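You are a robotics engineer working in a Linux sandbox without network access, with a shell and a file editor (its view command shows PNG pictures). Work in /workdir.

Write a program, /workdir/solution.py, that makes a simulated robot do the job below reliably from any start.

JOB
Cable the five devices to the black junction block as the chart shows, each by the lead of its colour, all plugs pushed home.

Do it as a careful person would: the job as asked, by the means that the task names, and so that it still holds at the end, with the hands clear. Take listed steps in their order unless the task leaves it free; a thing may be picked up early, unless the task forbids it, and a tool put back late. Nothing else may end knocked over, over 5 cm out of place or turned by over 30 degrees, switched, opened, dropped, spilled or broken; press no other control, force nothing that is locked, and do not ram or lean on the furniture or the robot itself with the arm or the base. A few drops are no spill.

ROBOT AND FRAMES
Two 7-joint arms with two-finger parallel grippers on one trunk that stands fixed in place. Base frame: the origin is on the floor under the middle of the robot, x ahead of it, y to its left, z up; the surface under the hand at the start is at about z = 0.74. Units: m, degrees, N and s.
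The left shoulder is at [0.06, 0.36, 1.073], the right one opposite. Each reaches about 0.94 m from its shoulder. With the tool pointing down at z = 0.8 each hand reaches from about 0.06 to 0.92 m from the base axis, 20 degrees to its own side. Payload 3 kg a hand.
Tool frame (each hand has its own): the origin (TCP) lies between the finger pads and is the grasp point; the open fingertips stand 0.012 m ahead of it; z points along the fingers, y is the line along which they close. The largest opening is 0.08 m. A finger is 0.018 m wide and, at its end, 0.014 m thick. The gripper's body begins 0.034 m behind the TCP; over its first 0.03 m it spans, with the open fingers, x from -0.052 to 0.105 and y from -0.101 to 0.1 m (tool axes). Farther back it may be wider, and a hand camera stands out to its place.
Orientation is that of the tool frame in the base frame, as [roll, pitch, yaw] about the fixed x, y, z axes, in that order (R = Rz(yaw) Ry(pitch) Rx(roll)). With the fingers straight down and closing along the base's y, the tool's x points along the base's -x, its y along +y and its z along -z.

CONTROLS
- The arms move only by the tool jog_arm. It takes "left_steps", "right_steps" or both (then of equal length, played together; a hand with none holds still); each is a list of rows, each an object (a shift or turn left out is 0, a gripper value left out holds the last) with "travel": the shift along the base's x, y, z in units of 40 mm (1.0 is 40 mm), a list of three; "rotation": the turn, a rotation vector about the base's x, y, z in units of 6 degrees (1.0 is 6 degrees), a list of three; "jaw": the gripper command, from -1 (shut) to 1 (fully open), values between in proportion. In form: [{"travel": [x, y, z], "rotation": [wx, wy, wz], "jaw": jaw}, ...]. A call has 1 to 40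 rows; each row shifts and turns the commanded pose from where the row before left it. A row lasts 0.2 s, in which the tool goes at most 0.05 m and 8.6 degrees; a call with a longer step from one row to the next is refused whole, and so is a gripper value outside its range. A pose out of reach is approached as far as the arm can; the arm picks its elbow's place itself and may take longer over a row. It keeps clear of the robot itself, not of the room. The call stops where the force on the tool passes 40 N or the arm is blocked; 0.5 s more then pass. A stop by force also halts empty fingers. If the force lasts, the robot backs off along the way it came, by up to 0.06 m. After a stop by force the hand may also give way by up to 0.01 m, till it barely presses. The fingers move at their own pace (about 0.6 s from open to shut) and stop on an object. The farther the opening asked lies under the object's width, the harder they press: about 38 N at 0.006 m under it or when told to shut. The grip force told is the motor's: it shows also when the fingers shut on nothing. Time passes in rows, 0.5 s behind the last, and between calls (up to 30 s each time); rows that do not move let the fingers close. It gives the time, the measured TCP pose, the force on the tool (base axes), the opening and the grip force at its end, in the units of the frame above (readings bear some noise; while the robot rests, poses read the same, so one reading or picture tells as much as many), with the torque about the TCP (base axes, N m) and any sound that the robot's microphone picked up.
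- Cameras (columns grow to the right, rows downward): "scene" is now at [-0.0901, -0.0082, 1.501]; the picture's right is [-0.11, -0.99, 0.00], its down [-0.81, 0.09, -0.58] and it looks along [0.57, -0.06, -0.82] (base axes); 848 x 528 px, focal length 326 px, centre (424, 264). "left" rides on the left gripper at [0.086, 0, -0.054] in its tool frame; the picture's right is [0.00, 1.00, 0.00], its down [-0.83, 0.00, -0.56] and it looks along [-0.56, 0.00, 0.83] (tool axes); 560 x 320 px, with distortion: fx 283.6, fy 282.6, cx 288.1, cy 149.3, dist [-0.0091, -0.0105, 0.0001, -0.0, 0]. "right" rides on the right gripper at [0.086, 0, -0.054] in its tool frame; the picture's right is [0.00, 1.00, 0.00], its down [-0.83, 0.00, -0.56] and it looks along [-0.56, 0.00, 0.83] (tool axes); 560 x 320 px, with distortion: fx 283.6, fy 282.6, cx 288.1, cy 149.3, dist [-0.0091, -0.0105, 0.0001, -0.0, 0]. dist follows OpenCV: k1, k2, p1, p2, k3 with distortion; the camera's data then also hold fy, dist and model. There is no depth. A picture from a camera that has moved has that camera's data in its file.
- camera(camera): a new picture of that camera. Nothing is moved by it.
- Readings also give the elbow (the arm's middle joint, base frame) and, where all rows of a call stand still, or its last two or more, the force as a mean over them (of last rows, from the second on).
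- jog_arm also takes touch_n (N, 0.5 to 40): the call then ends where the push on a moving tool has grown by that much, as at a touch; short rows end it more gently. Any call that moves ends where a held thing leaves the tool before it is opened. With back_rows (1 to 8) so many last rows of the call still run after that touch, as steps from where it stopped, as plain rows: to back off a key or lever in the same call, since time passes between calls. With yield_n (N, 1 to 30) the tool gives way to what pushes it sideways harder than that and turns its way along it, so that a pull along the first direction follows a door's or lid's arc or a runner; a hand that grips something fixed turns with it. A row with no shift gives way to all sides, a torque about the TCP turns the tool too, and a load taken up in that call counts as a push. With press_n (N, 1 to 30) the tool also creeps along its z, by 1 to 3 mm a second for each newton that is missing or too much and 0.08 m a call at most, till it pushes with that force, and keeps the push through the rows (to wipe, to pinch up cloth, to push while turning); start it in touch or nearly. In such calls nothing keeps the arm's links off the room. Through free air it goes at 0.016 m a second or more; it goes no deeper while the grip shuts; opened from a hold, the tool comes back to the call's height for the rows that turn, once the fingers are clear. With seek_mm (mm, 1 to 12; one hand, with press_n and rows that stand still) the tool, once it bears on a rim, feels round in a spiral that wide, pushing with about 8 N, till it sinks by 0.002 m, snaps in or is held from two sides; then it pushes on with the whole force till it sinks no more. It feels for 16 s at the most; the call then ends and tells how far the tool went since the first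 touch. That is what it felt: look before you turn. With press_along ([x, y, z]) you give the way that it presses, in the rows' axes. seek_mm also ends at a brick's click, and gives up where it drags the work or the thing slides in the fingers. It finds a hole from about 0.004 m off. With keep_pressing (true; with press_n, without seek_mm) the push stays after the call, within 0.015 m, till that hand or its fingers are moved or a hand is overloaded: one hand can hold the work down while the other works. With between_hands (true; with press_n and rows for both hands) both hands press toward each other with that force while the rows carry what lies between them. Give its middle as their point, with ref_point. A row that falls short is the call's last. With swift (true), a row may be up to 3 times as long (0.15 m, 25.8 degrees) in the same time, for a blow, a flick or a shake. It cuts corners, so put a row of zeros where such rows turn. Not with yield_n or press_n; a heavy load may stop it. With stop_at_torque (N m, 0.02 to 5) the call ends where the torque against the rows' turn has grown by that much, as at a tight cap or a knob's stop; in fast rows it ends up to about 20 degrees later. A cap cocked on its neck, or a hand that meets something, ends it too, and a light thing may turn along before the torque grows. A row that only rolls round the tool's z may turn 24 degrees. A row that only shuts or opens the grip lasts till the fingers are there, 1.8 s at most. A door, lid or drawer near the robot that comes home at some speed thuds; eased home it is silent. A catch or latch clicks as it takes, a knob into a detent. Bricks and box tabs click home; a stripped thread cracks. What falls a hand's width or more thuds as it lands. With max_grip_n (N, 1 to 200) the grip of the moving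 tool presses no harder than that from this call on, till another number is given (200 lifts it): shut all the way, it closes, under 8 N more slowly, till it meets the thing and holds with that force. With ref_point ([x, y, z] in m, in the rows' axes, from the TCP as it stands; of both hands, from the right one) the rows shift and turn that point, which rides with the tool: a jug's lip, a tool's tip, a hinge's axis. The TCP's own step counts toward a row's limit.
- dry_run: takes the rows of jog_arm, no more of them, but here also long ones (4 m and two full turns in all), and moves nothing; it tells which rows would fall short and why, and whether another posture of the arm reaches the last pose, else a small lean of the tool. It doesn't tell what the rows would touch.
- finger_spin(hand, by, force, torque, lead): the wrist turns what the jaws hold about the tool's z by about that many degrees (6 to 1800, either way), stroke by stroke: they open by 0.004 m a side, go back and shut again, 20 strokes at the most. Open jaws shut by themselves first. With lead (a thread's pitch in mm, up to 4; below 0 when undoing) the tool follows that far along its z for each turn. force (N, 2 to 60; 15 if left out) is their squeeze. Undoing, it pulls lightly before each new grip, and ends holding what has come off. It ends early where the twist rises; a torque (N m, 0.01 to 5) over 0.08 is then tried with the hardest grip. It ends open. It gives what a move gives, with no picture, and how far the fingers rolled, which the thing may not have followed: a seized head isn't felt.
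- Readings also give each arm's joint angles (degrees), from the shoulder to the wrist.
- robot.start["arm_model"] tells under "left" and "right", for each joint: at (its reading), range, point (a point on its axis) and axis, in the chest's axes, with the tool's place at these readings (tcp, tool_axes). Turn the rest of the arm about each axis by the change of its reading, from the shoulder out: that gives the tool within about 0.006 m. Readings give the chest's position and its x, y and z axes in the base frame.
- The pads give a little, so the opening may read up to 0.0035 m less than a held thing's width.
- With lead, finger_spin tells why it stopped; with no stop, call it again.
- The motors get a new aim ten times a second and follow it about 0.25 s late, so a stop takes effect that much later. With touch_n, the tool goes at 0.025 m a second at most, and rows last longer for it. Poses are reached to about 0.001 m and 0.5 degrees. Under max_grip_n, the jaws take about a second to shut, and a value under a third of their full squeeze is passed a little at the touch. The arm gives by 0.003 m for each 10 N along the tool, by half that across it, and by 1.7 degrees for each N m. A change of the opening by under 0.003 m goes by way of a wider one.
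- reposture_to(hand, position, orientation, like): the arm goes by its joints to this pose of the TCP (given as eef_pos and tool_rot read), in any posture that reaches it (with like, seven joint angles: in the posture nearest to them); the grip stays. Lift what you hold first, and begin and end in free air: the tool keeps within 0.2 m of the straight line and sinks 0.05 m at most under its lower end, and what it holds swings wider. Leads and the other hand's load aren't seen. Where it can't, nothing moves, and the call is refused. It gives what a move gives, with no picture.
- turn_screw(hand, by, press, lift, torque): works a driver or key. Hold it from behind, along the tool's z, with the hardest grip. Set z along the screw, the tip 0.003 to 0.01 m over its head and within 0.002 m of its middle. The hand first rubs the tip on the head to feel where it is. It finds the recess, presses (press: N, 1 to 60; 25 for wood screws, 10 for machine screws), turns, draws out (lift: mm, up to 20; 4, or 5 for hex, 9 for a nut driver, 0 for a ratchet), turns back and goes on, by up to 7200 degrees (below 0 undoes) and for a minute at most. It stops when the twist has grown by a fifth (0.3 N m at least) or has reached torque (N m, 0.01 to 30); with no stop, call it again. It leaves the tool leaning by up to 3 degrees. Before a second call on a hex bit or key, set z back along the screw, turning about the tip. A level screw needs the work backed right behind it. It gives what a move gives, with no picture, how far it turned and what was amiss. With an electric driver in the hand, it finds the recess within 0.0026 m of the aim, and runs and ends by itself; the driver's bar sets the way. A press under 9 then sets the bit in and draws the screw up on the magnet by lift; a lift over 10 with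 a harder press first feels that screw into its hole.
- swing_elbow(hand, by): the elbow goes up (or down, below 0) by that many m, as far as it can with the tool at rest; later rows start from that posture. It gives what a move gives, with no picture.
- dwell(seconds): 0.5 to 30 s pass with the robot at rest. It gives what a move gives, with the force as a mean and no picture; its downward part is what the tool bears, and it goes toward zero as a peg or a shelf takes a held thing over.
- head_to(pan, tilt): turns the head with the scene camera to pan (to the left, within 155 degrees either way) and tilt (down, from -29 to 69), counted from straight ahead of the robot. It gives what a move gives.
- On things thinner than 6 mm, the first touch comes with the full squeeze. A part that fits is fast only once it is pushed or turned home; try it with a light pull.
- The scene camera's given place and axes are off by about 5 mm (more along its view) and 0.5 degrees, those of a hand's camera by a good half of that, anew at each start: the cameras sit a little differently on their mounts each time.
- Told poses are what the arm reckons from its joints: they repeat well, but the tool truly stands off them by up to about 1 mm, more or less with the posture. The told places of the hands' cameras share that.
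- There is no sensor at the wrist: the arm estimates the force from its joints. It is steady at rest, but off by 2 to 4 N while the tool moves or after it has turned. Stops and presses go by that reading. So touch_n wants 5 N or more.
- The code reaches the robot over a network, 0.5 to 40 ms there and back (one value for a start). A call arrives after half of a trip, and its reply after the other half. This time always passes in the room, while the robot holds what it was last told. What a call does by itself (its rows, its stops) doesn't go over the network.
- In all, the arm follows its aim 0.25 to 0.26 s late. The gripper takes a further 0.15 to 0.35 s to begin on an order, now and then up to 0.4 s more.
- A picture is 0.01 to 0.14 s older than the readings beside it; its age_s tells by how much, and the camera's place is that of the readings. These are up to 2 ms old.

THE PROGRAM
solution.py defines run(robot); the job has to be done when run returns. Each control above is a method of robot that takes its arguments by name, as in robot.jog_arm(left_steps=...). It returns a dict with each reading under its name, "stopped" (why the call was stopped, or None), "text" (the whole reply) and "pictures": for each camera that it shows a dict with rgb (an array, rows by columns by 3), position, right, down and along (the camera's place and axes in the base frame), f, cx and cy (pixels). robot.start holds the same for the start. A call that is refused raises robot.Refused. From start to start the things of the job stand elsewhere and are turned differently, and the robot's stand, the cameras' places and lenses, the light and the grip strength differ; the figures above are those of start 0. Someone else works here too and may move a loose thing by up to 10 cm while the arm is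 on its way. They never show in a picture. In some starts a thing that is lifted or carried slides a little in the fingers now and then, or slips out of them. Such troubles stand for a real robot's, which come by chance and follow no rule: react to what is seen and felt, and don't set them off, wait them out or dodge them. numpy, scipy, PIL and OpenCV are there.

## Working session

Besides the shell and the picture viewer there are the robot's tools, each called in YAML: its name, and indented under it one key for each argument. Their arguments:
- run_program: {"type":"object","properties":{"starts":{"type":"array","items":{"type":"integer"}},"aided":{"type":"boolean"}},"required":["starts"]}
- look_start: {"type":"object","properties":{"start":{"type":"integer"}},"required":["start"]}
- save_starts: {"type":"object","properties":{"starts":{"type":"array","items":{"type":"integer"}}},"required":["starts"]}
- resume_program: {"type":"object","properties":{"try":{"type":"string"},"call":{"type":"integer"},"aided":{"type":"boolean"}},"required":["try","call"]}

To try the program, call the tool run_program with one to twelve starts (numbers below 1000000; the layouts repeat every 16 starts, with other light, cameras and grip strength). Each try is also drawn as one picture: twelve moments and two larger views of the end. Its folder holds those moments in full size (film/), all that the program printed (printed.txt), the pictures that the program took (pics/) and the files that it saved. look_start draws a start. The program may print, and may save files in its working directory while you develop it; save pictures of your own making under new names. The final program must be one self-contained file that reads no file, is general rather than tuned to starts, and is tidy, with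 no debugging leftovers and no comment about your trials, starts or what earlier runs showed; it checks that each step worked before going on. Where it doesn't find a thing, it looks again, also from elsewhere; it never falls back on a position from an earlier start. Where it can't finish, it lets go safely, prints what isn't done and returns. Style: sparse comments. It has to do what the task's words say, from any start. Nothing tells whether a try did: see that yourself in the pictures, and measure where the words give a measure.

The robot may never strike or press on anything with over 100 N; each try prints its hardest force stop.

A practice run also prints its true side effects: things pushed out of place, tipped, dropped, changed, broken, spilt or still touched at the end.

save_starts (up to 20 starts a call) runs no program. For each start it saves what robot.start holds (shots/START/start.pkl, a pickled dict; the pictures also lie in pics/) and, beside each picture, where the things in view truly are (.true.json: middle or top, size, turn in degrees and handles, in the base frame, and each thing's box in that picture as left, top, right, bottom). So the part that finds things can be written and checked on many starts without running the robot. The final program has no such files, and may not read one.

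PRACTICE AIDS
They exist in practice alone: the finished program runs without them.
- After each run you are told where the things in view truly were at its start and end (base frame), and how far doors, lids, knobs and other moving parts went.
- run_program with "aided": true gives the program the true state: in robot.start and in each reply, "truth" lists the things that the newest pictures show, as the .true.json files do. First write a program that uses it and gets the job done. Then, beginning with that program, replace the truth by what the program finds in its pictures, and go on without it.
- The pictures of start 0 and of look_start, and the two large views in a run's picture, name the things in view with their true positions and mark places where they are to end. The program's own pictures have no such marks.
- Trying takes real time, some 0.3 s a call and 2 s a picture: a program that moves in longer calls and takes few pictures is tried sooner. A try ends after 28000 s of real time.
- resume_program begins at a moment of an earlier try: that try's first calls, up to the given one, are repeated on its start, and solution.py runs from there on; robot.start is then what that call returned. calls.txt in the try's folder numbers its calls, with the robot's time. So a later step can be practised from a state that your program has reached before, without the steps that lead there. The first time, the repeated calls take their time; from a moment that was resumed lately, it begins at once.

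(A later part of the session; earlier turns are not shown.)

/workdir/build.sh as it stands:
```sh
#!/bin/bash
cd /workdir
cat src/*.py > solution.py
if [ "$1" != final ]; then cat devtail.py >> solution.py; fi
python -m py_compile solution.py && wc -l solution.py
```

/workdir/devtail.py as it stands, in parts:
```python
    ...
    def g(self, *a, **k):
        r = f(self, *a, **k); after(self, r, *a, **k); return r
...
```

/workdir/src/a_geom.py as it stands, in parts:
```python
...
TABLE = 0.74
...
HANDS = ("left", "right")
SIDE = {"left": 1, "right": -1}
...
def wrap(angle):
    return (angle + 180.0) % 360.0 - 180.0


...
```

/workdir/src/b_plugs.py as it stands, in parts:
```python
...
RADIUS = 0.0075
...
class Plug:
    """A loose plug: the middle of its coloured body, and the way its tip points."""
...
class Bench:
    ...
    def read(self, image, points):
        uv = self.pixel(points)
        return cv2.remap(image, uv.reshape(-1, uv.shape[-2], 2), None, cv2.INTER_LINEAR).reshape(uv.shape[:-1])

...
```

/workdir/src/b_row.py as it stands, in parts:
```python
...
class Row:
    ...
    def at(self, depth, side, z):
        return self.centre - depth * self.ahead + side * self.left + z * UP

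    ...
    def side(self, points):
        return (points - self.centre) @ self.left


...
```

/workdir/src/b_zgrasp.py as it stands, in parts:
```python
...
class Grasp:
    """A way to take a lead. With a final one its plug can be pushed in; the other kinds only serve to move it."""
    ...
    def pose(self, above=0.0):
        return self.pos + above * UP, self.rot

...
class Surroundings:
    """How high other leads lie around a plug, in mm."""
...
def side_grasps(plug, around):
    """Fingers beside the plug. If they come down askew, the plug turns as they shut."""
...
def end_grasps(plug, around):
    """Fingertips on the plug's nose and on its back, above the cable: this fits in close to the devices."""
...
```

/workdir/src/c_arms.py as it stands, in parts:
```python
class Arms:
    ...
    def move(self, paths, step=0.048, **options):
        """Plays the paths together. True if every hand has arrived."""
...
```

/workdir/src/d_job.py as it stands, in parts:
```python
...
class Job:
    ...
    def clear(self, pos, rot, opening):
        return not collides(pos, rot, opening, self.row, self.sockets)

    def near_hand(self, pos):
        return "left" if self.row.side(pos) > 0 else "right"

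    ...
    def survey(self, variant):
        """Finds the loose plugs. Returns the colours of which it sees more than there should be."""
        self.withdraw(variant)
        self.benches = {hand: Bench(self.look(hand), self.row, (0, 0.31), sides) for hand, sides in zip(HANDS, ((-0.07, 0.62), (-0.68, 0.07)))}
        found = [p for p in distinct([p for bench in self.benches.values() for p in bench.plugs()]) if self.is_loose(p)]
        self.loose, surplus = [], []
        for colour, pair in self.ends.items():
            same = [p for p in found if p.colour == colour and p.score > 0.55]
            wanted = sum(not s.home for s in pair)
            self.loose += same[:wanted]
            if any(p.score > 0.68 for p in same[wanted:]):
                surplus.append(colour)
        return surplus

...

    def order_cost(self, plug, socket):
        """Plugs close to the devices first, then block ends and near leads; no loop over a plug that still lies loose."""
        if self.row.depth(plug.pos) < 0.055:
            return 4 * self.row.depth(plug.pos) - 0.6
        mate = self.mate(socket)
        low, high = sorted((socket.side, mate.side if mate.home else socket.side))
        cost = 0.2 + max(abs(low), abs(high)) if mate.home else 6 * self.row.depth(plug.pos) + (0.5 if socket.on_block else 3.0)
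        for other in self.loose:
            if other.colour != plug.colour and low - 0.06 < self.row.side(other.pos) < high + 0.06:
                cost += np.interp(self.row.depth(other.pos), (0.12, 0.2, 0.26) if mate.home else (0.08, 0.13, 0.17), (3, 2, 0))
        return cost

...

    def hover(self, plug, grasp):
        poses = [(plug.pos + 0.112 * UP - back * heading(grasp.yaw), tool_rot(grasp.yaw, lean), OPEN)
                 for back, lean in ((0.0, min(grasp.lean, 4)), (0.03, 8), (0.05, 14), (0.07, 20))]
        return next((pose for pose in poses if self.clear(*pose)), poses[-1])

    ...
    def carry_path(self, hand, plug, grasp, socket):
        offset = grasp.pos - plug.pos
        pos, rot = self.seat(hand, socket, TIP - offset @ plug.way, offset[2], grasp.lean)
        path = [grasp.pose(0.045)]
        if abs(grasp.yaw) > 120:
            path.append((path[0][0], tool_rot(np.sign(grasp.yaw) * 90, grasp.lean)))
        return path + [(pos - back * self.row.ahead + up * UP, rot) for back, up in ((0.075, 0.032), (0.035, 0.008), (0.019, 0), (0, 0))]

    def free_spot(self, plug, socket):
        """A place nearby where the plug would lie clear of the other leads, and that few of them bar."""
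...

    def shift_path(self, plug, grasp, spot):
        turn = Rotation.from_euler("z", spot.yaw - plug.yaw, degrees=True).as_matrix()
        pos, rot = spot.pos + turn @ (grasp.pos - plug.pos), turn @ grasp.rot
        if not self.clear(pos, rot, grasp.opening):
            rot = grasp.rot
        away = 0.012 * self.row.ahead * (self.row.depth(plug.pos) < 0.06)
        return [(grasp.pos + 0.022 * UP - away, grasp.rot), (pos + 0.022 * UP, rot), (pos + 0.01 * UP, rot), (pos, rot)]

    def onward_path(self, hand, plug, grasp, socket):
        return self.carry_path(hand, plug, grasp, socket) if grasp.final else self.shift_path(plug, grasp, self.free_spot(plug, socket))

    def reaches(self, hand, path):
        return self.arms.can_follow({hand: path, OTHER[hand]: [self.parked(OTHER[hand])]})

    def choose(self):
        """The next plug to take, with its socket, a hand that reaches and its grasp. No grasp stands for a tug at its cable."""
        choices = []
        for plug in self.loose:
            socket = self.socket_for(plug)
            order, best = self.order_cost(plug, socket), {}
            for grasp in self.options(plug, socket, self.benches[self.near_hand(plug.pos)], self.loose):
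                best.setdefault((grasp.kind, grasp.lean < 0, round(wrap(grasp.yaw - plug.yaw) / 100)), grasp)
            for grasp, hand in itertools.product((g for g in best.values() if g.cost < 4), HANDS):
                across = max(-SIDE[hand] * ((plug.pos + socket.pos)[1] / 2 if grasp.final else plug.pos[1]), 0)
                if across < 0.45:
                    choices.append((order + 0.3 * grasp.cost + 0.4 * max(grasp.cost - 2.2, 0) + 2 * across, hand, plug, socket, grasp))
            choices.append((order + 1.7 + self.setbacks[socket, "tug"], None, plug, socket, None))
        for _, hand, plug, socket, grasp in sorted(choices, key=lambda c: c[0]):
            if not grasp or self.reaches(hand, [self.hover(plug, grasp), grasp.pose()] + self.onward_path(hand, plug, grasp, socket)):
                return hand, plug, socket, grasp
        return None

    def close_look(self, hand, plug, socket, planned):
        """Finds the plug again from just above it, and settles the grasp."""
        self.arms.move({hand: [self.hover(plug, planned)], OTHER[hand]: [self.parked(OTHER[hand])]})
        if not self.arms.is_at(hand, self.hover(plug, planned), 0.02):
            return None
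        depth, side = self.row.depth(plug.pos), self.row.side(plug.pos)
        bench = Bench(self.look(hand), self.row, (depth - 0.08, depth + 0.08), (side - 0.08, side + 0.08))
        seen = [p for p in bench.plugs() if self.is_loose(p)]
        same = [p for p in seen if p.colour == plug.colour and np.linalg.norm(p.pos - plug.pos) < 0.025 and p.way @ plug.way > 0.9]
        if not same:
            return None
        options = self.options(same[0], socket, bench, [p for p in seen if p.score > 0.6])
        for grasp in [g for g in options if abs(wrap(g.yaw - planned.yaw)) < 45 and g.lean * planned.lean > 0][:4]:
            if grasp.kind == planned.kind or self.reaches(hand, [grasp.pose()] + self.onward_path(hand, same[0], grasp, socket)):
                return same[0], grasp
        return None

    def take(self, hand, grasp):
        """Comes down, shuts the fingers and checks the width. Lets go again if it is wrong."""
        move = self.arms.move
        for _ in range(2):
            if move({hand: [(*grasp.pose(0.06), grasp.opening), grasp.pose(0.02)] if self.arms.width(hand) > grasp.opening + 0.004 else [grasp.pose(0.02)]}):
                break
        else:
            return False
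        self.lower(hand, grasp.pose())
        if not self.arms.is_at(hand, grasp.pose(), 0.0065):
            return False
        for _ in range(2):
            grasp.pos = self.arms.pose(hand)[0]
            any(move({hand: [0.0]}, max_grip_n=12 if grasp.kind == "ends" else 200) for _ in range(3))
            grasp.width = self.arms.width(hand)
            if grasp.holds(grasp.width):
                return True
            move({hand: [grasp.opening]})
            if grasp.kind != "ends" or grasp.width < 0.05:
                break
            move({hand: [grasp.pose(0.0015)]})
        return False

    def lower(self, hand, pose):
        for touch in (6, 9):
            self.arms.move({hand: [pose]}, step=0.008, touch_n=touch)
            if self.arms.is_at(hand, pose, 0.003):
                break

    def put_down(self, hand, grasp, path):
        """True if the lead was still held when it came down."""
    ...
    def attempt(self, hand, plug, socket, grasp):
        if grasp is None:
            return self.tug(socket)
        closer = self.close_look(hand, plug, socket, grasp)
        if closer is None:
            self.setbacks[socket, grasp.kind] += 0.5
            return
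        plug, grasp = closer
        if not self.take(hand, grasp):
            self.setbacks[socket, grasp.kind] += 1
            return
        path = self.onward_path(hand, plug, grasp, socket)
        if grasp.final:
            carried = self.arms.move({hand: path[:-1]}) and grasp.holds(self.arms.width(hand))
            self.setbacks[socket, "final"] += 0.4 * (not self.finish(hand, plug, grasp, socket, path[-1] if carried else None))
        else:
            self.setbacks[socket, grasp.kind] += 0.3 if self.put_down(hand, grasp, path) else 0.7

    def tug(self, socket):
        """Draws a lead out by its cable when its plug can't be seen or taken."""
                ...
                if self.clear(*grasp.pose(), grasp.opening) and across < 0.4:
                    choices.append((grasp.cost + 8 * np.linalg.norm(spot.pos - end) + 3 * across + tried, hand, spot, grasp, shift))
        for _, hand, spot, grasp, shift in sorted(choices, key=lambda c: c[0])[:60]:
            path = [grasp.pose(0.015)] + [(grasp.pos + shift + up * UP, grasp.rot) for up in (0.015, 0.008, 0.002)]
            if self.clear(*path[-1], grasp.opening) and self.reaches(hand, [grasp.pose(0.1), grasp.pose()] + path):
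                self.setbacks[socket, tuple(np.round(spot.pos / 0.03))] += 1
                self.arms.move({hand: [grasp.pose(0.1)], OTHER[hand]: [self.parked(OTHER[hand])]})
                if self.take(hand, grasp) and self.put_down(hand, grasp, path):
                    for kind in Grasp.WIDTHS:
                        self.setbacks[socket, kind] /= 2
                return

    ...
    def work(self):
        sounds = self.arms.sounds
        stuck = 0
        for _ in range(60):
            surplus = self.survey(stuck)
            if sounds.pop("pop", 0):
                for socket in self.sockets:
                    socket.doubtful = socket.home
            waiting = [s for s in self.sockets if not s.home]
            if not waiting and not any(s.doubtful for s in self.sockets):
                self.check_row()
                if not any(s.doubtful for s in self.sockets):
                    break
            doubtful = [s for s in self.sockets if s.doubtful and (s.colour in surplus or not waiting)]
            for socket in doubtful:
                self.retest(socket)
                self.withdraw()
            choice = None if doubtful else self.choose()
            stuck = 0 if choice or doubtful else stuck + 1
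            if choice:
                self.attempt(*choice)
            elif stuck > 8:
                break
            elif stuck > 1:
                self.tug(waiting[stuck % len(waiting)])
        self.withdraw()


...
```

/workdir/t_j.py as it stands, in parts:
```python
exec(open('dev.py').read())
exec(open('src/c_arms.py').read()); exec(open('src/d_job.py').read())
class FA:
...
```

View /workdir/tmp/a.png

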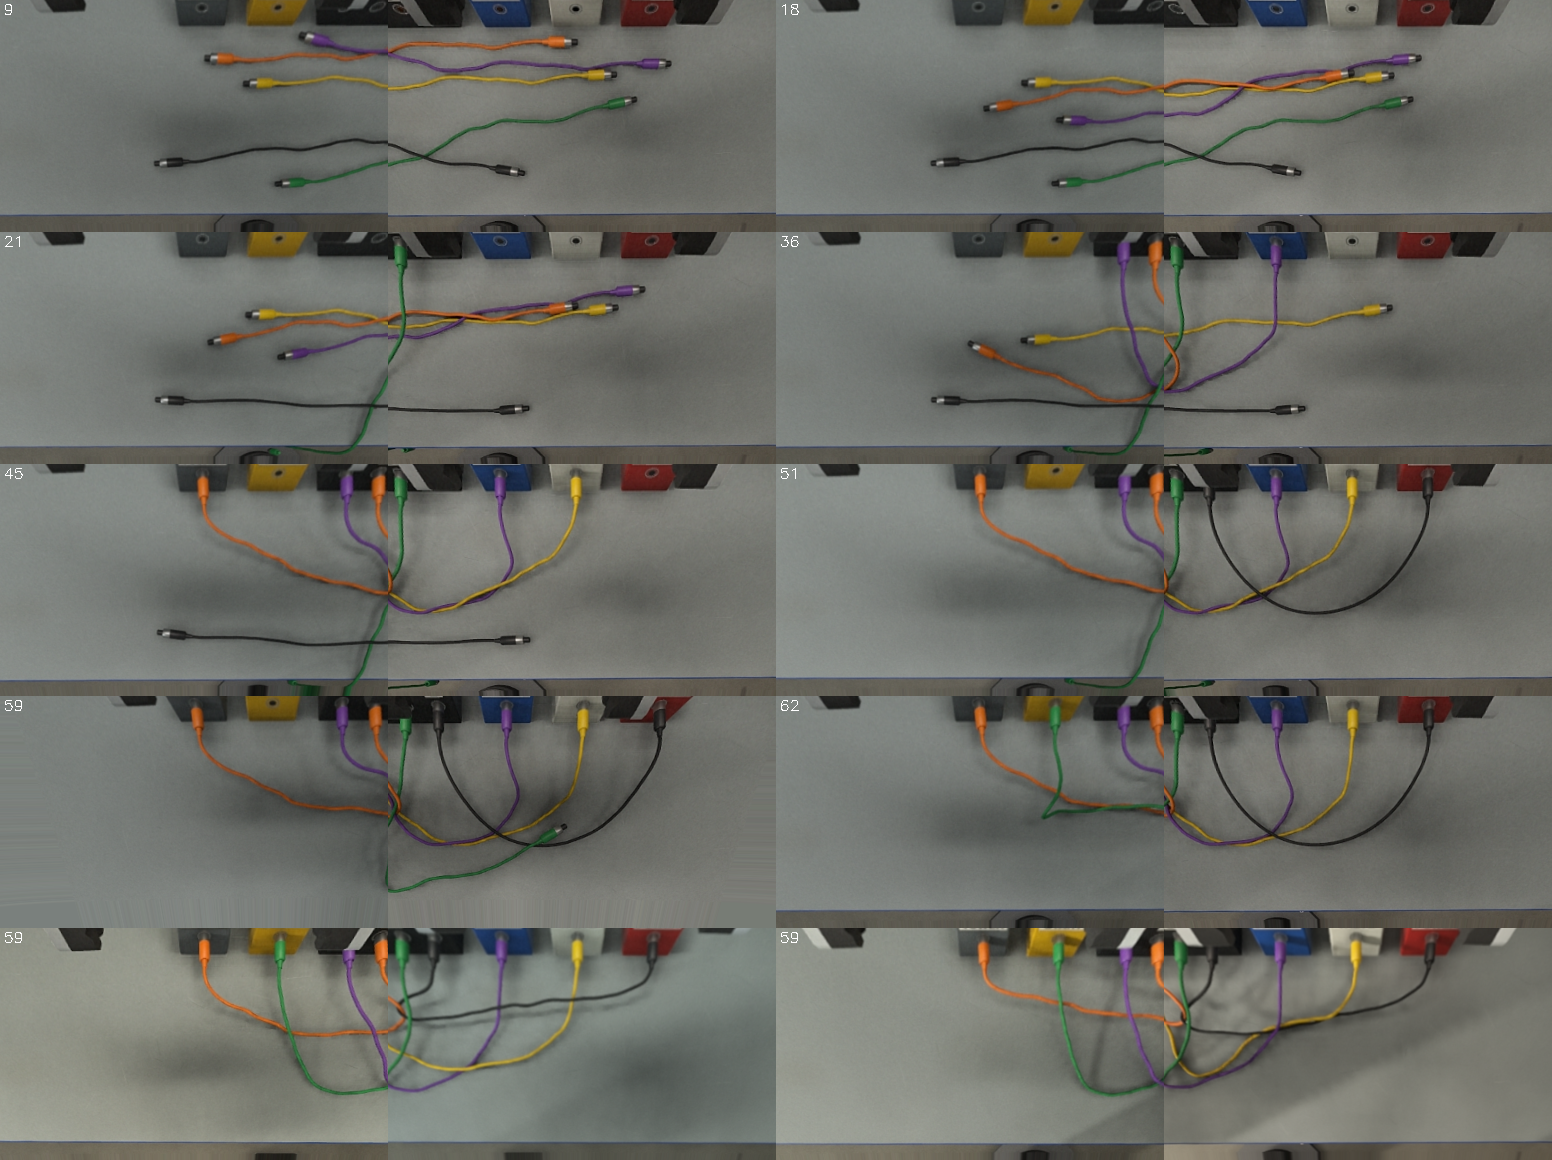

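```bash
cd /workdir && cp -r src tmp/src_v15 && python - <<'E'
p='src/d_job.py'; s=open(p).read()
s=s.replace('((-0.07, 0.62), (-0.68, 0.07))','((-0.09, 0.63), (-0.68, 0.09))')
old=s[s.index('    def order_cost('):s.index('    def hover(')]
new='''    def lies_across(self, plug, socket):
        """True for the device end of a lead that still lies in front of the block, where later cables would hook round it."""
        outward = np.sign(socket.side) * self.row.side(plug.pos)
        return not socket.on_block and not self.mate(socket).home and outward < 0.54 - 0.13 * self.setbacks[socket, "drag"]

    def order_cost(self, plug, socket):
        """Leads are drawn aside first, then come near plugs and block ends; no loop goes over a plug that still lies loose."""
        depth, mate = self.row.depth(plug.pos), self.mate(socket)
        if self.lies_across(plug, socket):
            return -3 - 6 * depth
        if depth < 0.055:
            return 4 * depth - 0.6
        low, high = sorted((socket.side, mate.side if mate.home else socket.side))
        cost = 0.2 + max(abs(low), abs(high)) if mate.home else 6 * depth + (0.5 if socket.on_block else 3.0)
        for other in self.loose:
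            if other.colour != plug.colour and low - 0.06 < self.row.side(other.pos) < high + 0.06:
                cost += np.interp(self.row.depth(other.pos), (0.12, 0.2, 0.26) if mate.home else (0.08, 0.13, 0.17), (3, 2, 0))
        return cost

    def options(self, plug, socket, bench, others):
        """The best grasp of each sort, cheapest first."""
        around = Surroundings(bench, plug, [p for p in others if p is not plug])
        best = {}
        for grasp in sorted((*side_grasps(plug, around), *end_grasps(plug, around)), key=lambda g: g.cost):
            grasp.cost += 0.8 * self.setbacks[socket, grasp.kind]
            if not (grasp.final and self.lies_across(plug, socket)) and self.clear(*grasp.pose(), grasp.opening):
                best.setdefault((grasp.kind, round(grasp.lean / 22), round(wrap(grasp.yaw - plug.yaw) / 100)), grasp)
        return sorted(best.values(), key=lambda g: g.cost)

'''
s=s.replace(old,new)
s=s.replace('''    def shift_path(self, plug, grasp, spot):''','''    def berth(self, plug, socket):
        """The outermost free place at that end of the bench where the plug's device stands."""
        way = np.sign(socket.side)
        count = sum(not s.on_block and s.side * way > 0 for s in self.sockets)
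        spots = [self.row.at(0.125 + 0.05 * k, min(0.6 * way, 0.575), TABLE + RADIUS) for k in reversed(range(count))]
        room = lambda spot: min([0.04] + [np.linalg.norm(p.pos - spot) for p in self.loose if p.colour != plug.colour])
        return Plug(plug.colour, max(spots, key=room), self.row.yaw + 90 * way)

    def shift_path(self, plug, grasp, spot):''')
s=s.replace('''        return self.carry_path(hand, plug, grasp, socket) if grasp.final else self.shift_path(plug, grasp, self.free_spot(plug, socket))
''','''        if grasp.final:
            return self.carry_path(hand, plug, grasp, socket)
        return self.shift_path(plug, grasp, (self.berth if self.lies_across(plug, socket) else self.free_spot)(plug, socket))
''')
s=s.replace('''            order, best = self.order_cost(plug, socket), {}
            for grasp in self.options(plug, socket, self.benches[self.near_hand(plug.pos)], self.loose):
                best.setdefault((grasp.kind, grasp.lean < 0, round(wrap(grasp.yaw - plug.yaw) / 100)), grasp)
            for grasp, hand in itertools.product((g for g in best.values() if g.cost < 4), HANDS):
                across = max(-SIDE[hand] * ((plug.pos + socket.pos)[1] / 2 if grasp.final else plug.pos[1]), 0)
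                if across < 0.45:
''','''            order = self.order_cost(plug, socket)
            for grasp, hand in itertools.product(self.options(plug, socket, self.benches[self.near_hand(plug.pos)], self.loose), HANDS):
                across = max(-SIDE[hand] * ((plug.pos + socket.pos)[1] / 2 if grasp.final else plug.pos[1]), 0)
                if across < 0.45 and grasp.cost < 4:
''')
old=s[s.index('        options = self.options(same[0], socket'):s.index('    def take(')]
new='''        for grasp in self.options(same[0], socket, bench, [p for p in seen if p.score > 0.6]):
            if abs(wrap(grasp.yaw - planned.yaw)) < 45 and grasp.cost < planned.cost + 2.5:
                if self.reaches(hand, [grasp.pose(0.06), grasp.pose()] + self.onward_path(hand, same[0], grasp, socket)):
                    return same[0], grasp
        return None

'''
s=s.replace(old,new)
s=s.replace('''        else:
            self.setbacks[socket, grasp.kind] += 0.3 if self.put_down(hand, grasp, path) else 0.7
''','''        elif self.put_down(hand, grasp, path):
            self.setbacks[socket, "drag"] += self.lies_across(plug, socket)
            self.forgive(socket)
            self.setbacks[socket, grasp.kind] += 0.3
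        else:
            self.setbacks[socket, grasp.kind] += 0.7

    def forgive(self, socket):
        """Grasps that failed deserve another try once the plug lies elsewhere."""
        for kind in Grasp.WIDTHS:
            self.setbacks[socket, kind] *= 0.6
''')
s=s.replace('''                    for kind in Grasp.WIDTHS:
                        self.setbacks[socket, kind] /= 2
''','''                    self.forgive(socket)
''')
s=s.replace("for _ in range(60):","for _ in range(70):")
open(p,'w').write(s)
E
cat > chk.py <<'E'
E
./build.sh; python close.py 015_start8:13:19:27 015_start3:13:16 015_start4:25:28
```

```text
1120 solution.py
```

View /workdir/tmp/a.png

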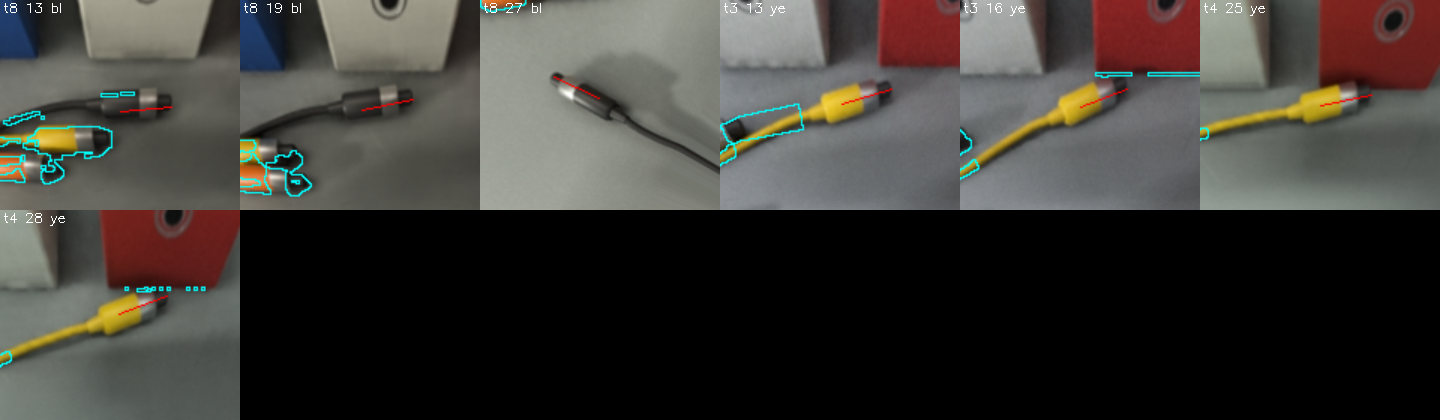

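```bash
cd /workdir && python - <<'E'
p='src/d_job.py'; s=open(p).read()
s=s.replace('''            if grasp.kind != "ends" or grasp.width < 0.05:
                break
            move({hand: [grasp.pose(0.0015)]})
''','''            if grasp.kind != "ends":
                break
            self.lower(hand, grasp.pose(0.0015 if grasp.width > 0.04 else -0.0025))
''')
open(p,'w').write(s)
E
./build.sh
```

```text
1120 solution.py
```

run_program:
  starts: [1,4,6,8,10,11]

```text
start 1: the program ran to its end; ended at 388 s after 296 calls; force stops 0; side effects: none; picture: runs/016_start1/film.png
truly, at the start (base frame, m): orange lead middle [0.493, 0.146, 0.747]; orange plug middle [0.46, 0.416, 0.747], turned 5.0 degrees; orange plug middle [0.536, -0.122, 0.747], turned 3.0 degrees; green lead middle [0.289, 0.031, 0.743]; green plug middle [0.297, 0.303, 0.747], turned 178.0 degrees; green plug middle [0.28, -0.241, 0.747], turned 178.0 degrees; purple lead middle [0.372, -0.024, 0.743]; purple plug middle [0.384, 0.248, 0.747], turned 177.0 degrees; purple plug middle [0.36, -0.296, 0.747], turned 177.0 degrees; yellow lead middle [0.488, 0.039, 0.743]; yellow plug middle [0.443, 0.304, 0.748], turned -155.0 degrees; yellow plug middle [0.514, -0.232, 0.747], turned -173.0 degrees; black lead middle [0.366, 0.162, 0.743]; black plug middle [0.39, 0.433, 0.747], turned 175.0 degrees; black plug middle [0.343, -0.109, 0.747], turned 175.0 degrees; cabling chart middle [0.833, 0.157, 0.918], turned -90.0 degrees
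truly, at the end (base frame, m): orange lead middle [0.414, 0.253, 0.759]; orange plug middle [0.537, 0.399, 0.781], turned 89.0 degrees; orange plug middle [0.537, 0.146, 0.782], turned -90.0 degrees; green lead middle [0.403, 0.169, 0.76]; green plug middle [0.537, 0.29, 0.782], turned 91.0 degrees; green plug middle [0.537, 0.054, 0.782], turned -90.0 degrees; purple lead middle [0.411, 0.049, 0.758]; purple plug middle [0.537, 0.192, 0.782], turned 90.0 degrees; purple plug middle [0.537, -0.09, 0.782], turned -90.0 degrees; yellow lead middle [0.422, -0.041, 0.758]; yellow plug middle [0.537, 0.1, 0.782], turned 91.0 degrees; yellow plug middle [0.537, -0.2, 0.782], turned -90.0 degrees; black lead middle [0.416, -0.152, 0.759]; black plug middle [0.537, 0.008, 0.782], turned 90.0 degrees; black plug middle [0.537, -0.31, 0.782], turned -90.0 degrees
time 388.3 home 10 cpu 32

start 4: the program ran to its end; ended at 645 s after 448 calls; force stops 0; side effects: none; picture: runs/016_start4/film.png
truly, at the start (base frame, m): orange lead middle [0.593, 0.141, 0.743]; orange plug middle [0.567, 0.412, 0.747], turned -177.0 degrees; orange plug middle [0.607, -0.13, 0.747], turned -174.0 degrees; green lead middle [0.389, -0.019, 0.743]; green plug middle [0.385, 0.253, 0.747], turned -179.0 degrees; green plug middle [0.394, -0.291, 0.747], turned -179.0 degrees; purple lead middle [0.509, 0.081, 0.744]; purple plug middle [0.592, 0.335, 0.748], turned 160.0 degrees; purple plug middle [0.486, -0.186, 0.747], turned -179.0 degrees; yellow lead middle [0.557, 0.049, 0.743]; yellow plug middle [0.538, 0.32, 0.747], turned 176.0 degrees; yellow plug middle [0.578, -0.223, 0.747], turned -177.0 degrees; black lead middle [0.463, -0.002, 0.743]; black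 plug middle [0.477, 0.27, 0.747], turned 177.0 degrees; black plug middle [0.449, -0.273, 0.747], turned 177.0 degrees; cabling chart middle [0.9, -0.04, 0.918], turned -99.0 degrees
truly, at the end (base frame, m): orange lead middle [0.506, 0.214, 0.759]; orange plug middle [0.637, 0.095, 0.782], turned -89.0 degrees; green lead middle [0.54, 0.148, 0.769]; green plug middle [0.637, 0.239, 0.782], turned 89.0 degrees; green plug middle [0.637, 0.004, 0.783], turned -92.0 degrees; purple lead middle [0.509, 0.001, 0.759]; purple plug middle [0.637, 0.141, 0.782], turned 91.0 degrees; purple plug middle [0.637, -0.14, 0.781], turned -90.0 degrees; yellow lead middle [0.514, -0.108, 0.758]; yellow plug middle [0.637, 0.05, 0.782], turned 90.0 degrees; yellow plug middle [0.637, -0.25, 0.782], turned -90.0 degrees; black lead middle [0.517, -0.2, 0.759]; black plug middle [0.637, -0.042, 0.781], turned 90.0 degrees; black plug middle [0.637, -0.361, 0.781], turned -89.0 degrees
time 644.6 home 10 cpu 57

start 6: the program ran to its end; ended at 476 s after 313 calls; force stops 0; side effects: none; picture: runs/016_start6/film.png
truly, at the start (base frame, m): orange lead middle [0.515, -0.053, 0.743]; orange plug middle [0.5, 0.218, 0.747], turned 178.0 degrees; orange plug middle [0.527, -0.325, 0.747], turned 179.0 degrees; green lead middle [0.368, -0.156, 0.743]; green plug middle [0.302, 0.106, 0.747], turned -176.0 degrees; green plug middle [0.43, -0.419, 0.747], turned -168.0 degrees; purple lead middle [0.497, -0.202, 0.744]; purple plug middle [0.53, 0.068, 0.747], turned 164.0 degrees; purple plug middle [0.492, -0.474, 0.747], turned 180.0 degrees; yellow lead middle [0.467, -0.115, 0.743]; yellow plug middle [0.46, 0.157, 0.747], turned -179.0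 degrees; yellow plug middle [0.475, -0.387, 0.747], turned -179.0 degrees; black lead middle [0.351, 0.029, 0.745]; black plug middle [0.335, 0.299, 0.747], turned -177.0 degrees; black plug middle [0.323, -0.239, 0.747], turned 170.0 degrees; cabling chart middle [0.772, -0.145, 0.918], turned -94.0 degrees
truly, at the end (base frame, m): orange lead middle [0.449, 0.059, 0.76]; orange plug middle [0.537, 0.249, 0.781], turned 92.0 degrees; orange plug middle [0.536, -0.007, 0.782], turned -84.0 degrees; green lead middle [0.411, 0.026, 0.763]; green plug middle [0.537, 0.14, 0.782], turned -90.0 degrees; green plug middle [0.537, -0.096, 0.782], turned 90.0 degrees; purple lead middle [0.408, -0.102, 0.759]; purple plug middle [0.536, 0.041, 0.782], turned 92.0 degrees; purple plug middle [0.537, -0.24, 0.782], turned -90.0 degrees; yellow lead middle [0.42, -0.18, 0.757]; yellow plug middle [0.537, -0.05, 0.782], turned 90.0 degrees; yellow plug middle [0.537, -0.35, 0.782], turned -90.0 degrees; black lead middle [0.472, -0.242, 0.778]; black plug middle [0.537, -0.142, 0.782], turned -90.0 degrees; black plug middle [0.536, -0.459, 0.782], turned 86.0 degrees
time 476.0 home 10 cpu 38

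start 8: the program ran to its end; ended at 384 s after 276 calls; force stops 0; side effects: none; picture: runs/016_start8/film.png
truly, at the start (base frame, m): orange lead middle [0.471, 0.007, 0.744]; orange plug middle [0.451, 0.277, 0.747], turned -178.0 degrees; orange plug middle [0.475, -0.265, 0.747], turned 180.0 degrees; green lead middle [0.297, -0.179, 0.743]; green plug middle [0.279, 0.093, 0.747], turned -176.0 degrees; green plug middle [0.315, -0.45, 0.747], turned -176.0 degrees; purple lead middle [0.344, -0.149, 0.743]; purple plug middle [0.318, 0.122, 0.747], turned -174.0 degrees; purple plug middle [0.371, -0.42, 0.747], turned -174.0 degrees; yellow lead middle [0.524, 0.012, 0.743]; yellow plug middle [0.517, 0.284, 0.747], turned -179.0 degrees; yellow plug middle [0.53, -0.26, 0.747], turned -179.0 degrees; black lead middle [0.457, -0.078, 0.743]; black plug middle [0.396, 0.184, 0.747], turned -171.0 degrees; black plug middle [0.519, -0.34, 0.747], turned -179.0 degrees; cabling chart middle [0.817, -0.09, 0.918], turned -99.0 degrees
truly, at the end (base frame, m): orange lead middle [0.406, 0.122, 0.759]; orange plug middle [0.537, 0.25, 0.782], turned 90.0 degrees; orange plug middle [0.536, -0.004, 0.782], turned -90.0 degrees; green lead middle [0.403, 0.02, 0.761]; green plug middle [0.537, 0.14, 0.782], turned 90.0 degrees; green plug middle [0.537, -0.096, 0.782], turned -90.0 degrees; purple lead middle [0.409, -0.1, 0.761]; purple plug middle [0.537, 0.042, 0.782], turned 90.0 degrees; purple plug middle [0.537, -0.24, 0.782], turned -90.0 degrees; yellow lead middle [0.414, -0.204, 0.758]; yellow plug middle [0.537, -0.05, 0.782], turned 90.0 degrees; yellow plug middle [0.537, -0.35, 0.782], turned -90.0 degrees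; black lead middle [0.417, -0.298, 0.759]; black plug middle [0.537, -0.142, 0.782], turned 90.0 degrees; black plug middle [0.537, -0.46, 0.782], turned -90.0 degrees
time 384.3 home 10 cpu 32

start 10: the program ran to its end; ended at 533 s after 357 calls; force stops 0; side effects: none; picture: runs/016_start10/film.png
truly, at the start (base frame, m): orange lead middle [0.501, -0.045, 0.746]; orange plug middle [0.509, 0.228, 0.747], turned 176.0 degrees; orange plug middle [0.502, -0.317, 0.747], turned -179.0 degrees; green lead middle [0.305, 0.048, 0.743]; green plug middle [0.303, 0.32, 0.747], turned -180.0 degrees; green plug middle [0.307, -0.224, 0.747], turned -180.0 degrees; purple lead middle [0.375, -0.008, 0.743]; purple plug middle [0.396, 0.263, 0.747], turned 176.0 degrees; purple plug middle [0.354, -0.279, 0.747], turned 176.0 degrees; yellow lead middle [0.507, 0.059, 0.743]; yellow plug middle [0.527, 0.329, 0.747], turned 180.0 degrees; yellow plug middle [0.481, -0.211, 0.747], turned 178.0 degrees; black lead middle [0.414, 0.101, 0.743]; black plug middle [0.426, 0.373, 0.747], turned 178.0 degrees; black plug middle [0.403, -0.171, 0.747], turned 178.0 degrees; cabling chart middle [0.836, 0.113, 0.918], turned -79.0 degrees
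truly, at the end (base frame, m): orange lead middle [0.406, 0.272, 0.759]; orange plug middle [0.537, 0.4, 0.782], turned 90.0 degrees; orange plug middle [0.537, 0.146, 0.782], turned -90.0 degrees; green lead middle [0.403, 0.172, 0.759]; green plug middle [0.537, 0.29, 0.782], turned 90.0 degrees; green plug middle [0.537, 0.054, 0.781], turned -90.0 degrees; purple lead middle [0.408, 0.049, 0.763]; purple plug middle [0.537, 0.192, 0.783], turned 91.0 degrees; purple plug middle [0.537, -0.09, 0.781], turned -90.0 degrees; yellow lead middle [0.413, -0.054, 0.756]; yellow plug middle [0.537, 0.1, 0.782], turned 90.0 degrees; yellow plug middle [0.537, -0.2, 0.781], turned -90.0 degrees; black lead middle [0.417, -0.151, 0.76]; black plug middle [0.537, 0.008, 0.782], turned 90.0 degrees; black plug middle [0.537, -0.31, 0.782], turned -90.0 degrees
time 532.8 home 10 cpu 34

start 11: the program ran to its end; ended at 446 s after 349 calls; force stops 0; side effects: none; picture: runs/016_start11/film.png
truly, at the start (base frame, m): orange lead middle [0.41, 0.061, 0.745]; orange plug middle [0.441, 0.331, 0.747], turned 174.0 degrees; orange plug middle [0.419, -0.207, 0.747], turned -166.0 degrees; green lead middle [0.305, -0.121, 0.743]; green plug middle [0.286, 0.151, 0.747], turned -176.0 degrees; green plug middle [0.323, -0.392, 0.747], turned -176.0 degrees; purple lead middle [0.502, -0.047, 0.743]; purple plug middle [0.5, 0.225, 0.747], turned -180.0 degrees; purple plug middle [0.504, -0.319, 0.747], turned -180.0 degrees; yellow lead middle [0.426, 0.025, 0.743]; yellow plug middle [0.389, 0.292, 0.747], turned -179.0 degrees; yellow plug middle [0.466, -0.242, 0.747], turned -176.0 degrees; black lead middle [0.347, -0.011, 0.743];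 black plug middle [0.342, 0.261, 0.747], turned -179.0 degrees; black plug middle [0.353, -0.283, 0.747], turned -179.0 degrees; cabling chart middle [0.771, -0.119, 0.918], turned -93.0 degrees
truly, at the end (base frame, m): orange lead middle [0.411, 0.151, 0.759]; orange plug middle [0.537, 0.3, 0.782], turned 90.0 degrees; orange plug middle [0.537, 0.046, 0.782], turned -90.0 degrees; green lead middle [0.419, 0.106, 0.762]; green plug middle [0.537, 0.19, 0.782], turned 90.0 degrees; green plug middle [0.537, -0.045, 0.781], turned -91.0 degrees; purple lead middle [0.409, -0.05, 0.758]; purple plug middle [0.537, 0.092, 0.782], turned 90.0 degrees; purple plug middle [0.537, -0.19, 0.782], turned -90.0 degrees; yellow lead middle [0.435, -0.109, 0.764]; yellow plug middle [0.537, 0.0, 0.782], turned 90.0 degrees; yellow plug middle [0.537, -0.3, 0.782], turned -91.0 degrees; black lead middle [0.417, -0.249, 0.759]; black plug middle [0.537, -0.092, 0.781], turned 90.0 degrees; black plug middle [0.537, -0.41, 0.782], turned -90.0 degrees
time 445.6 home 10 cpu 39
```

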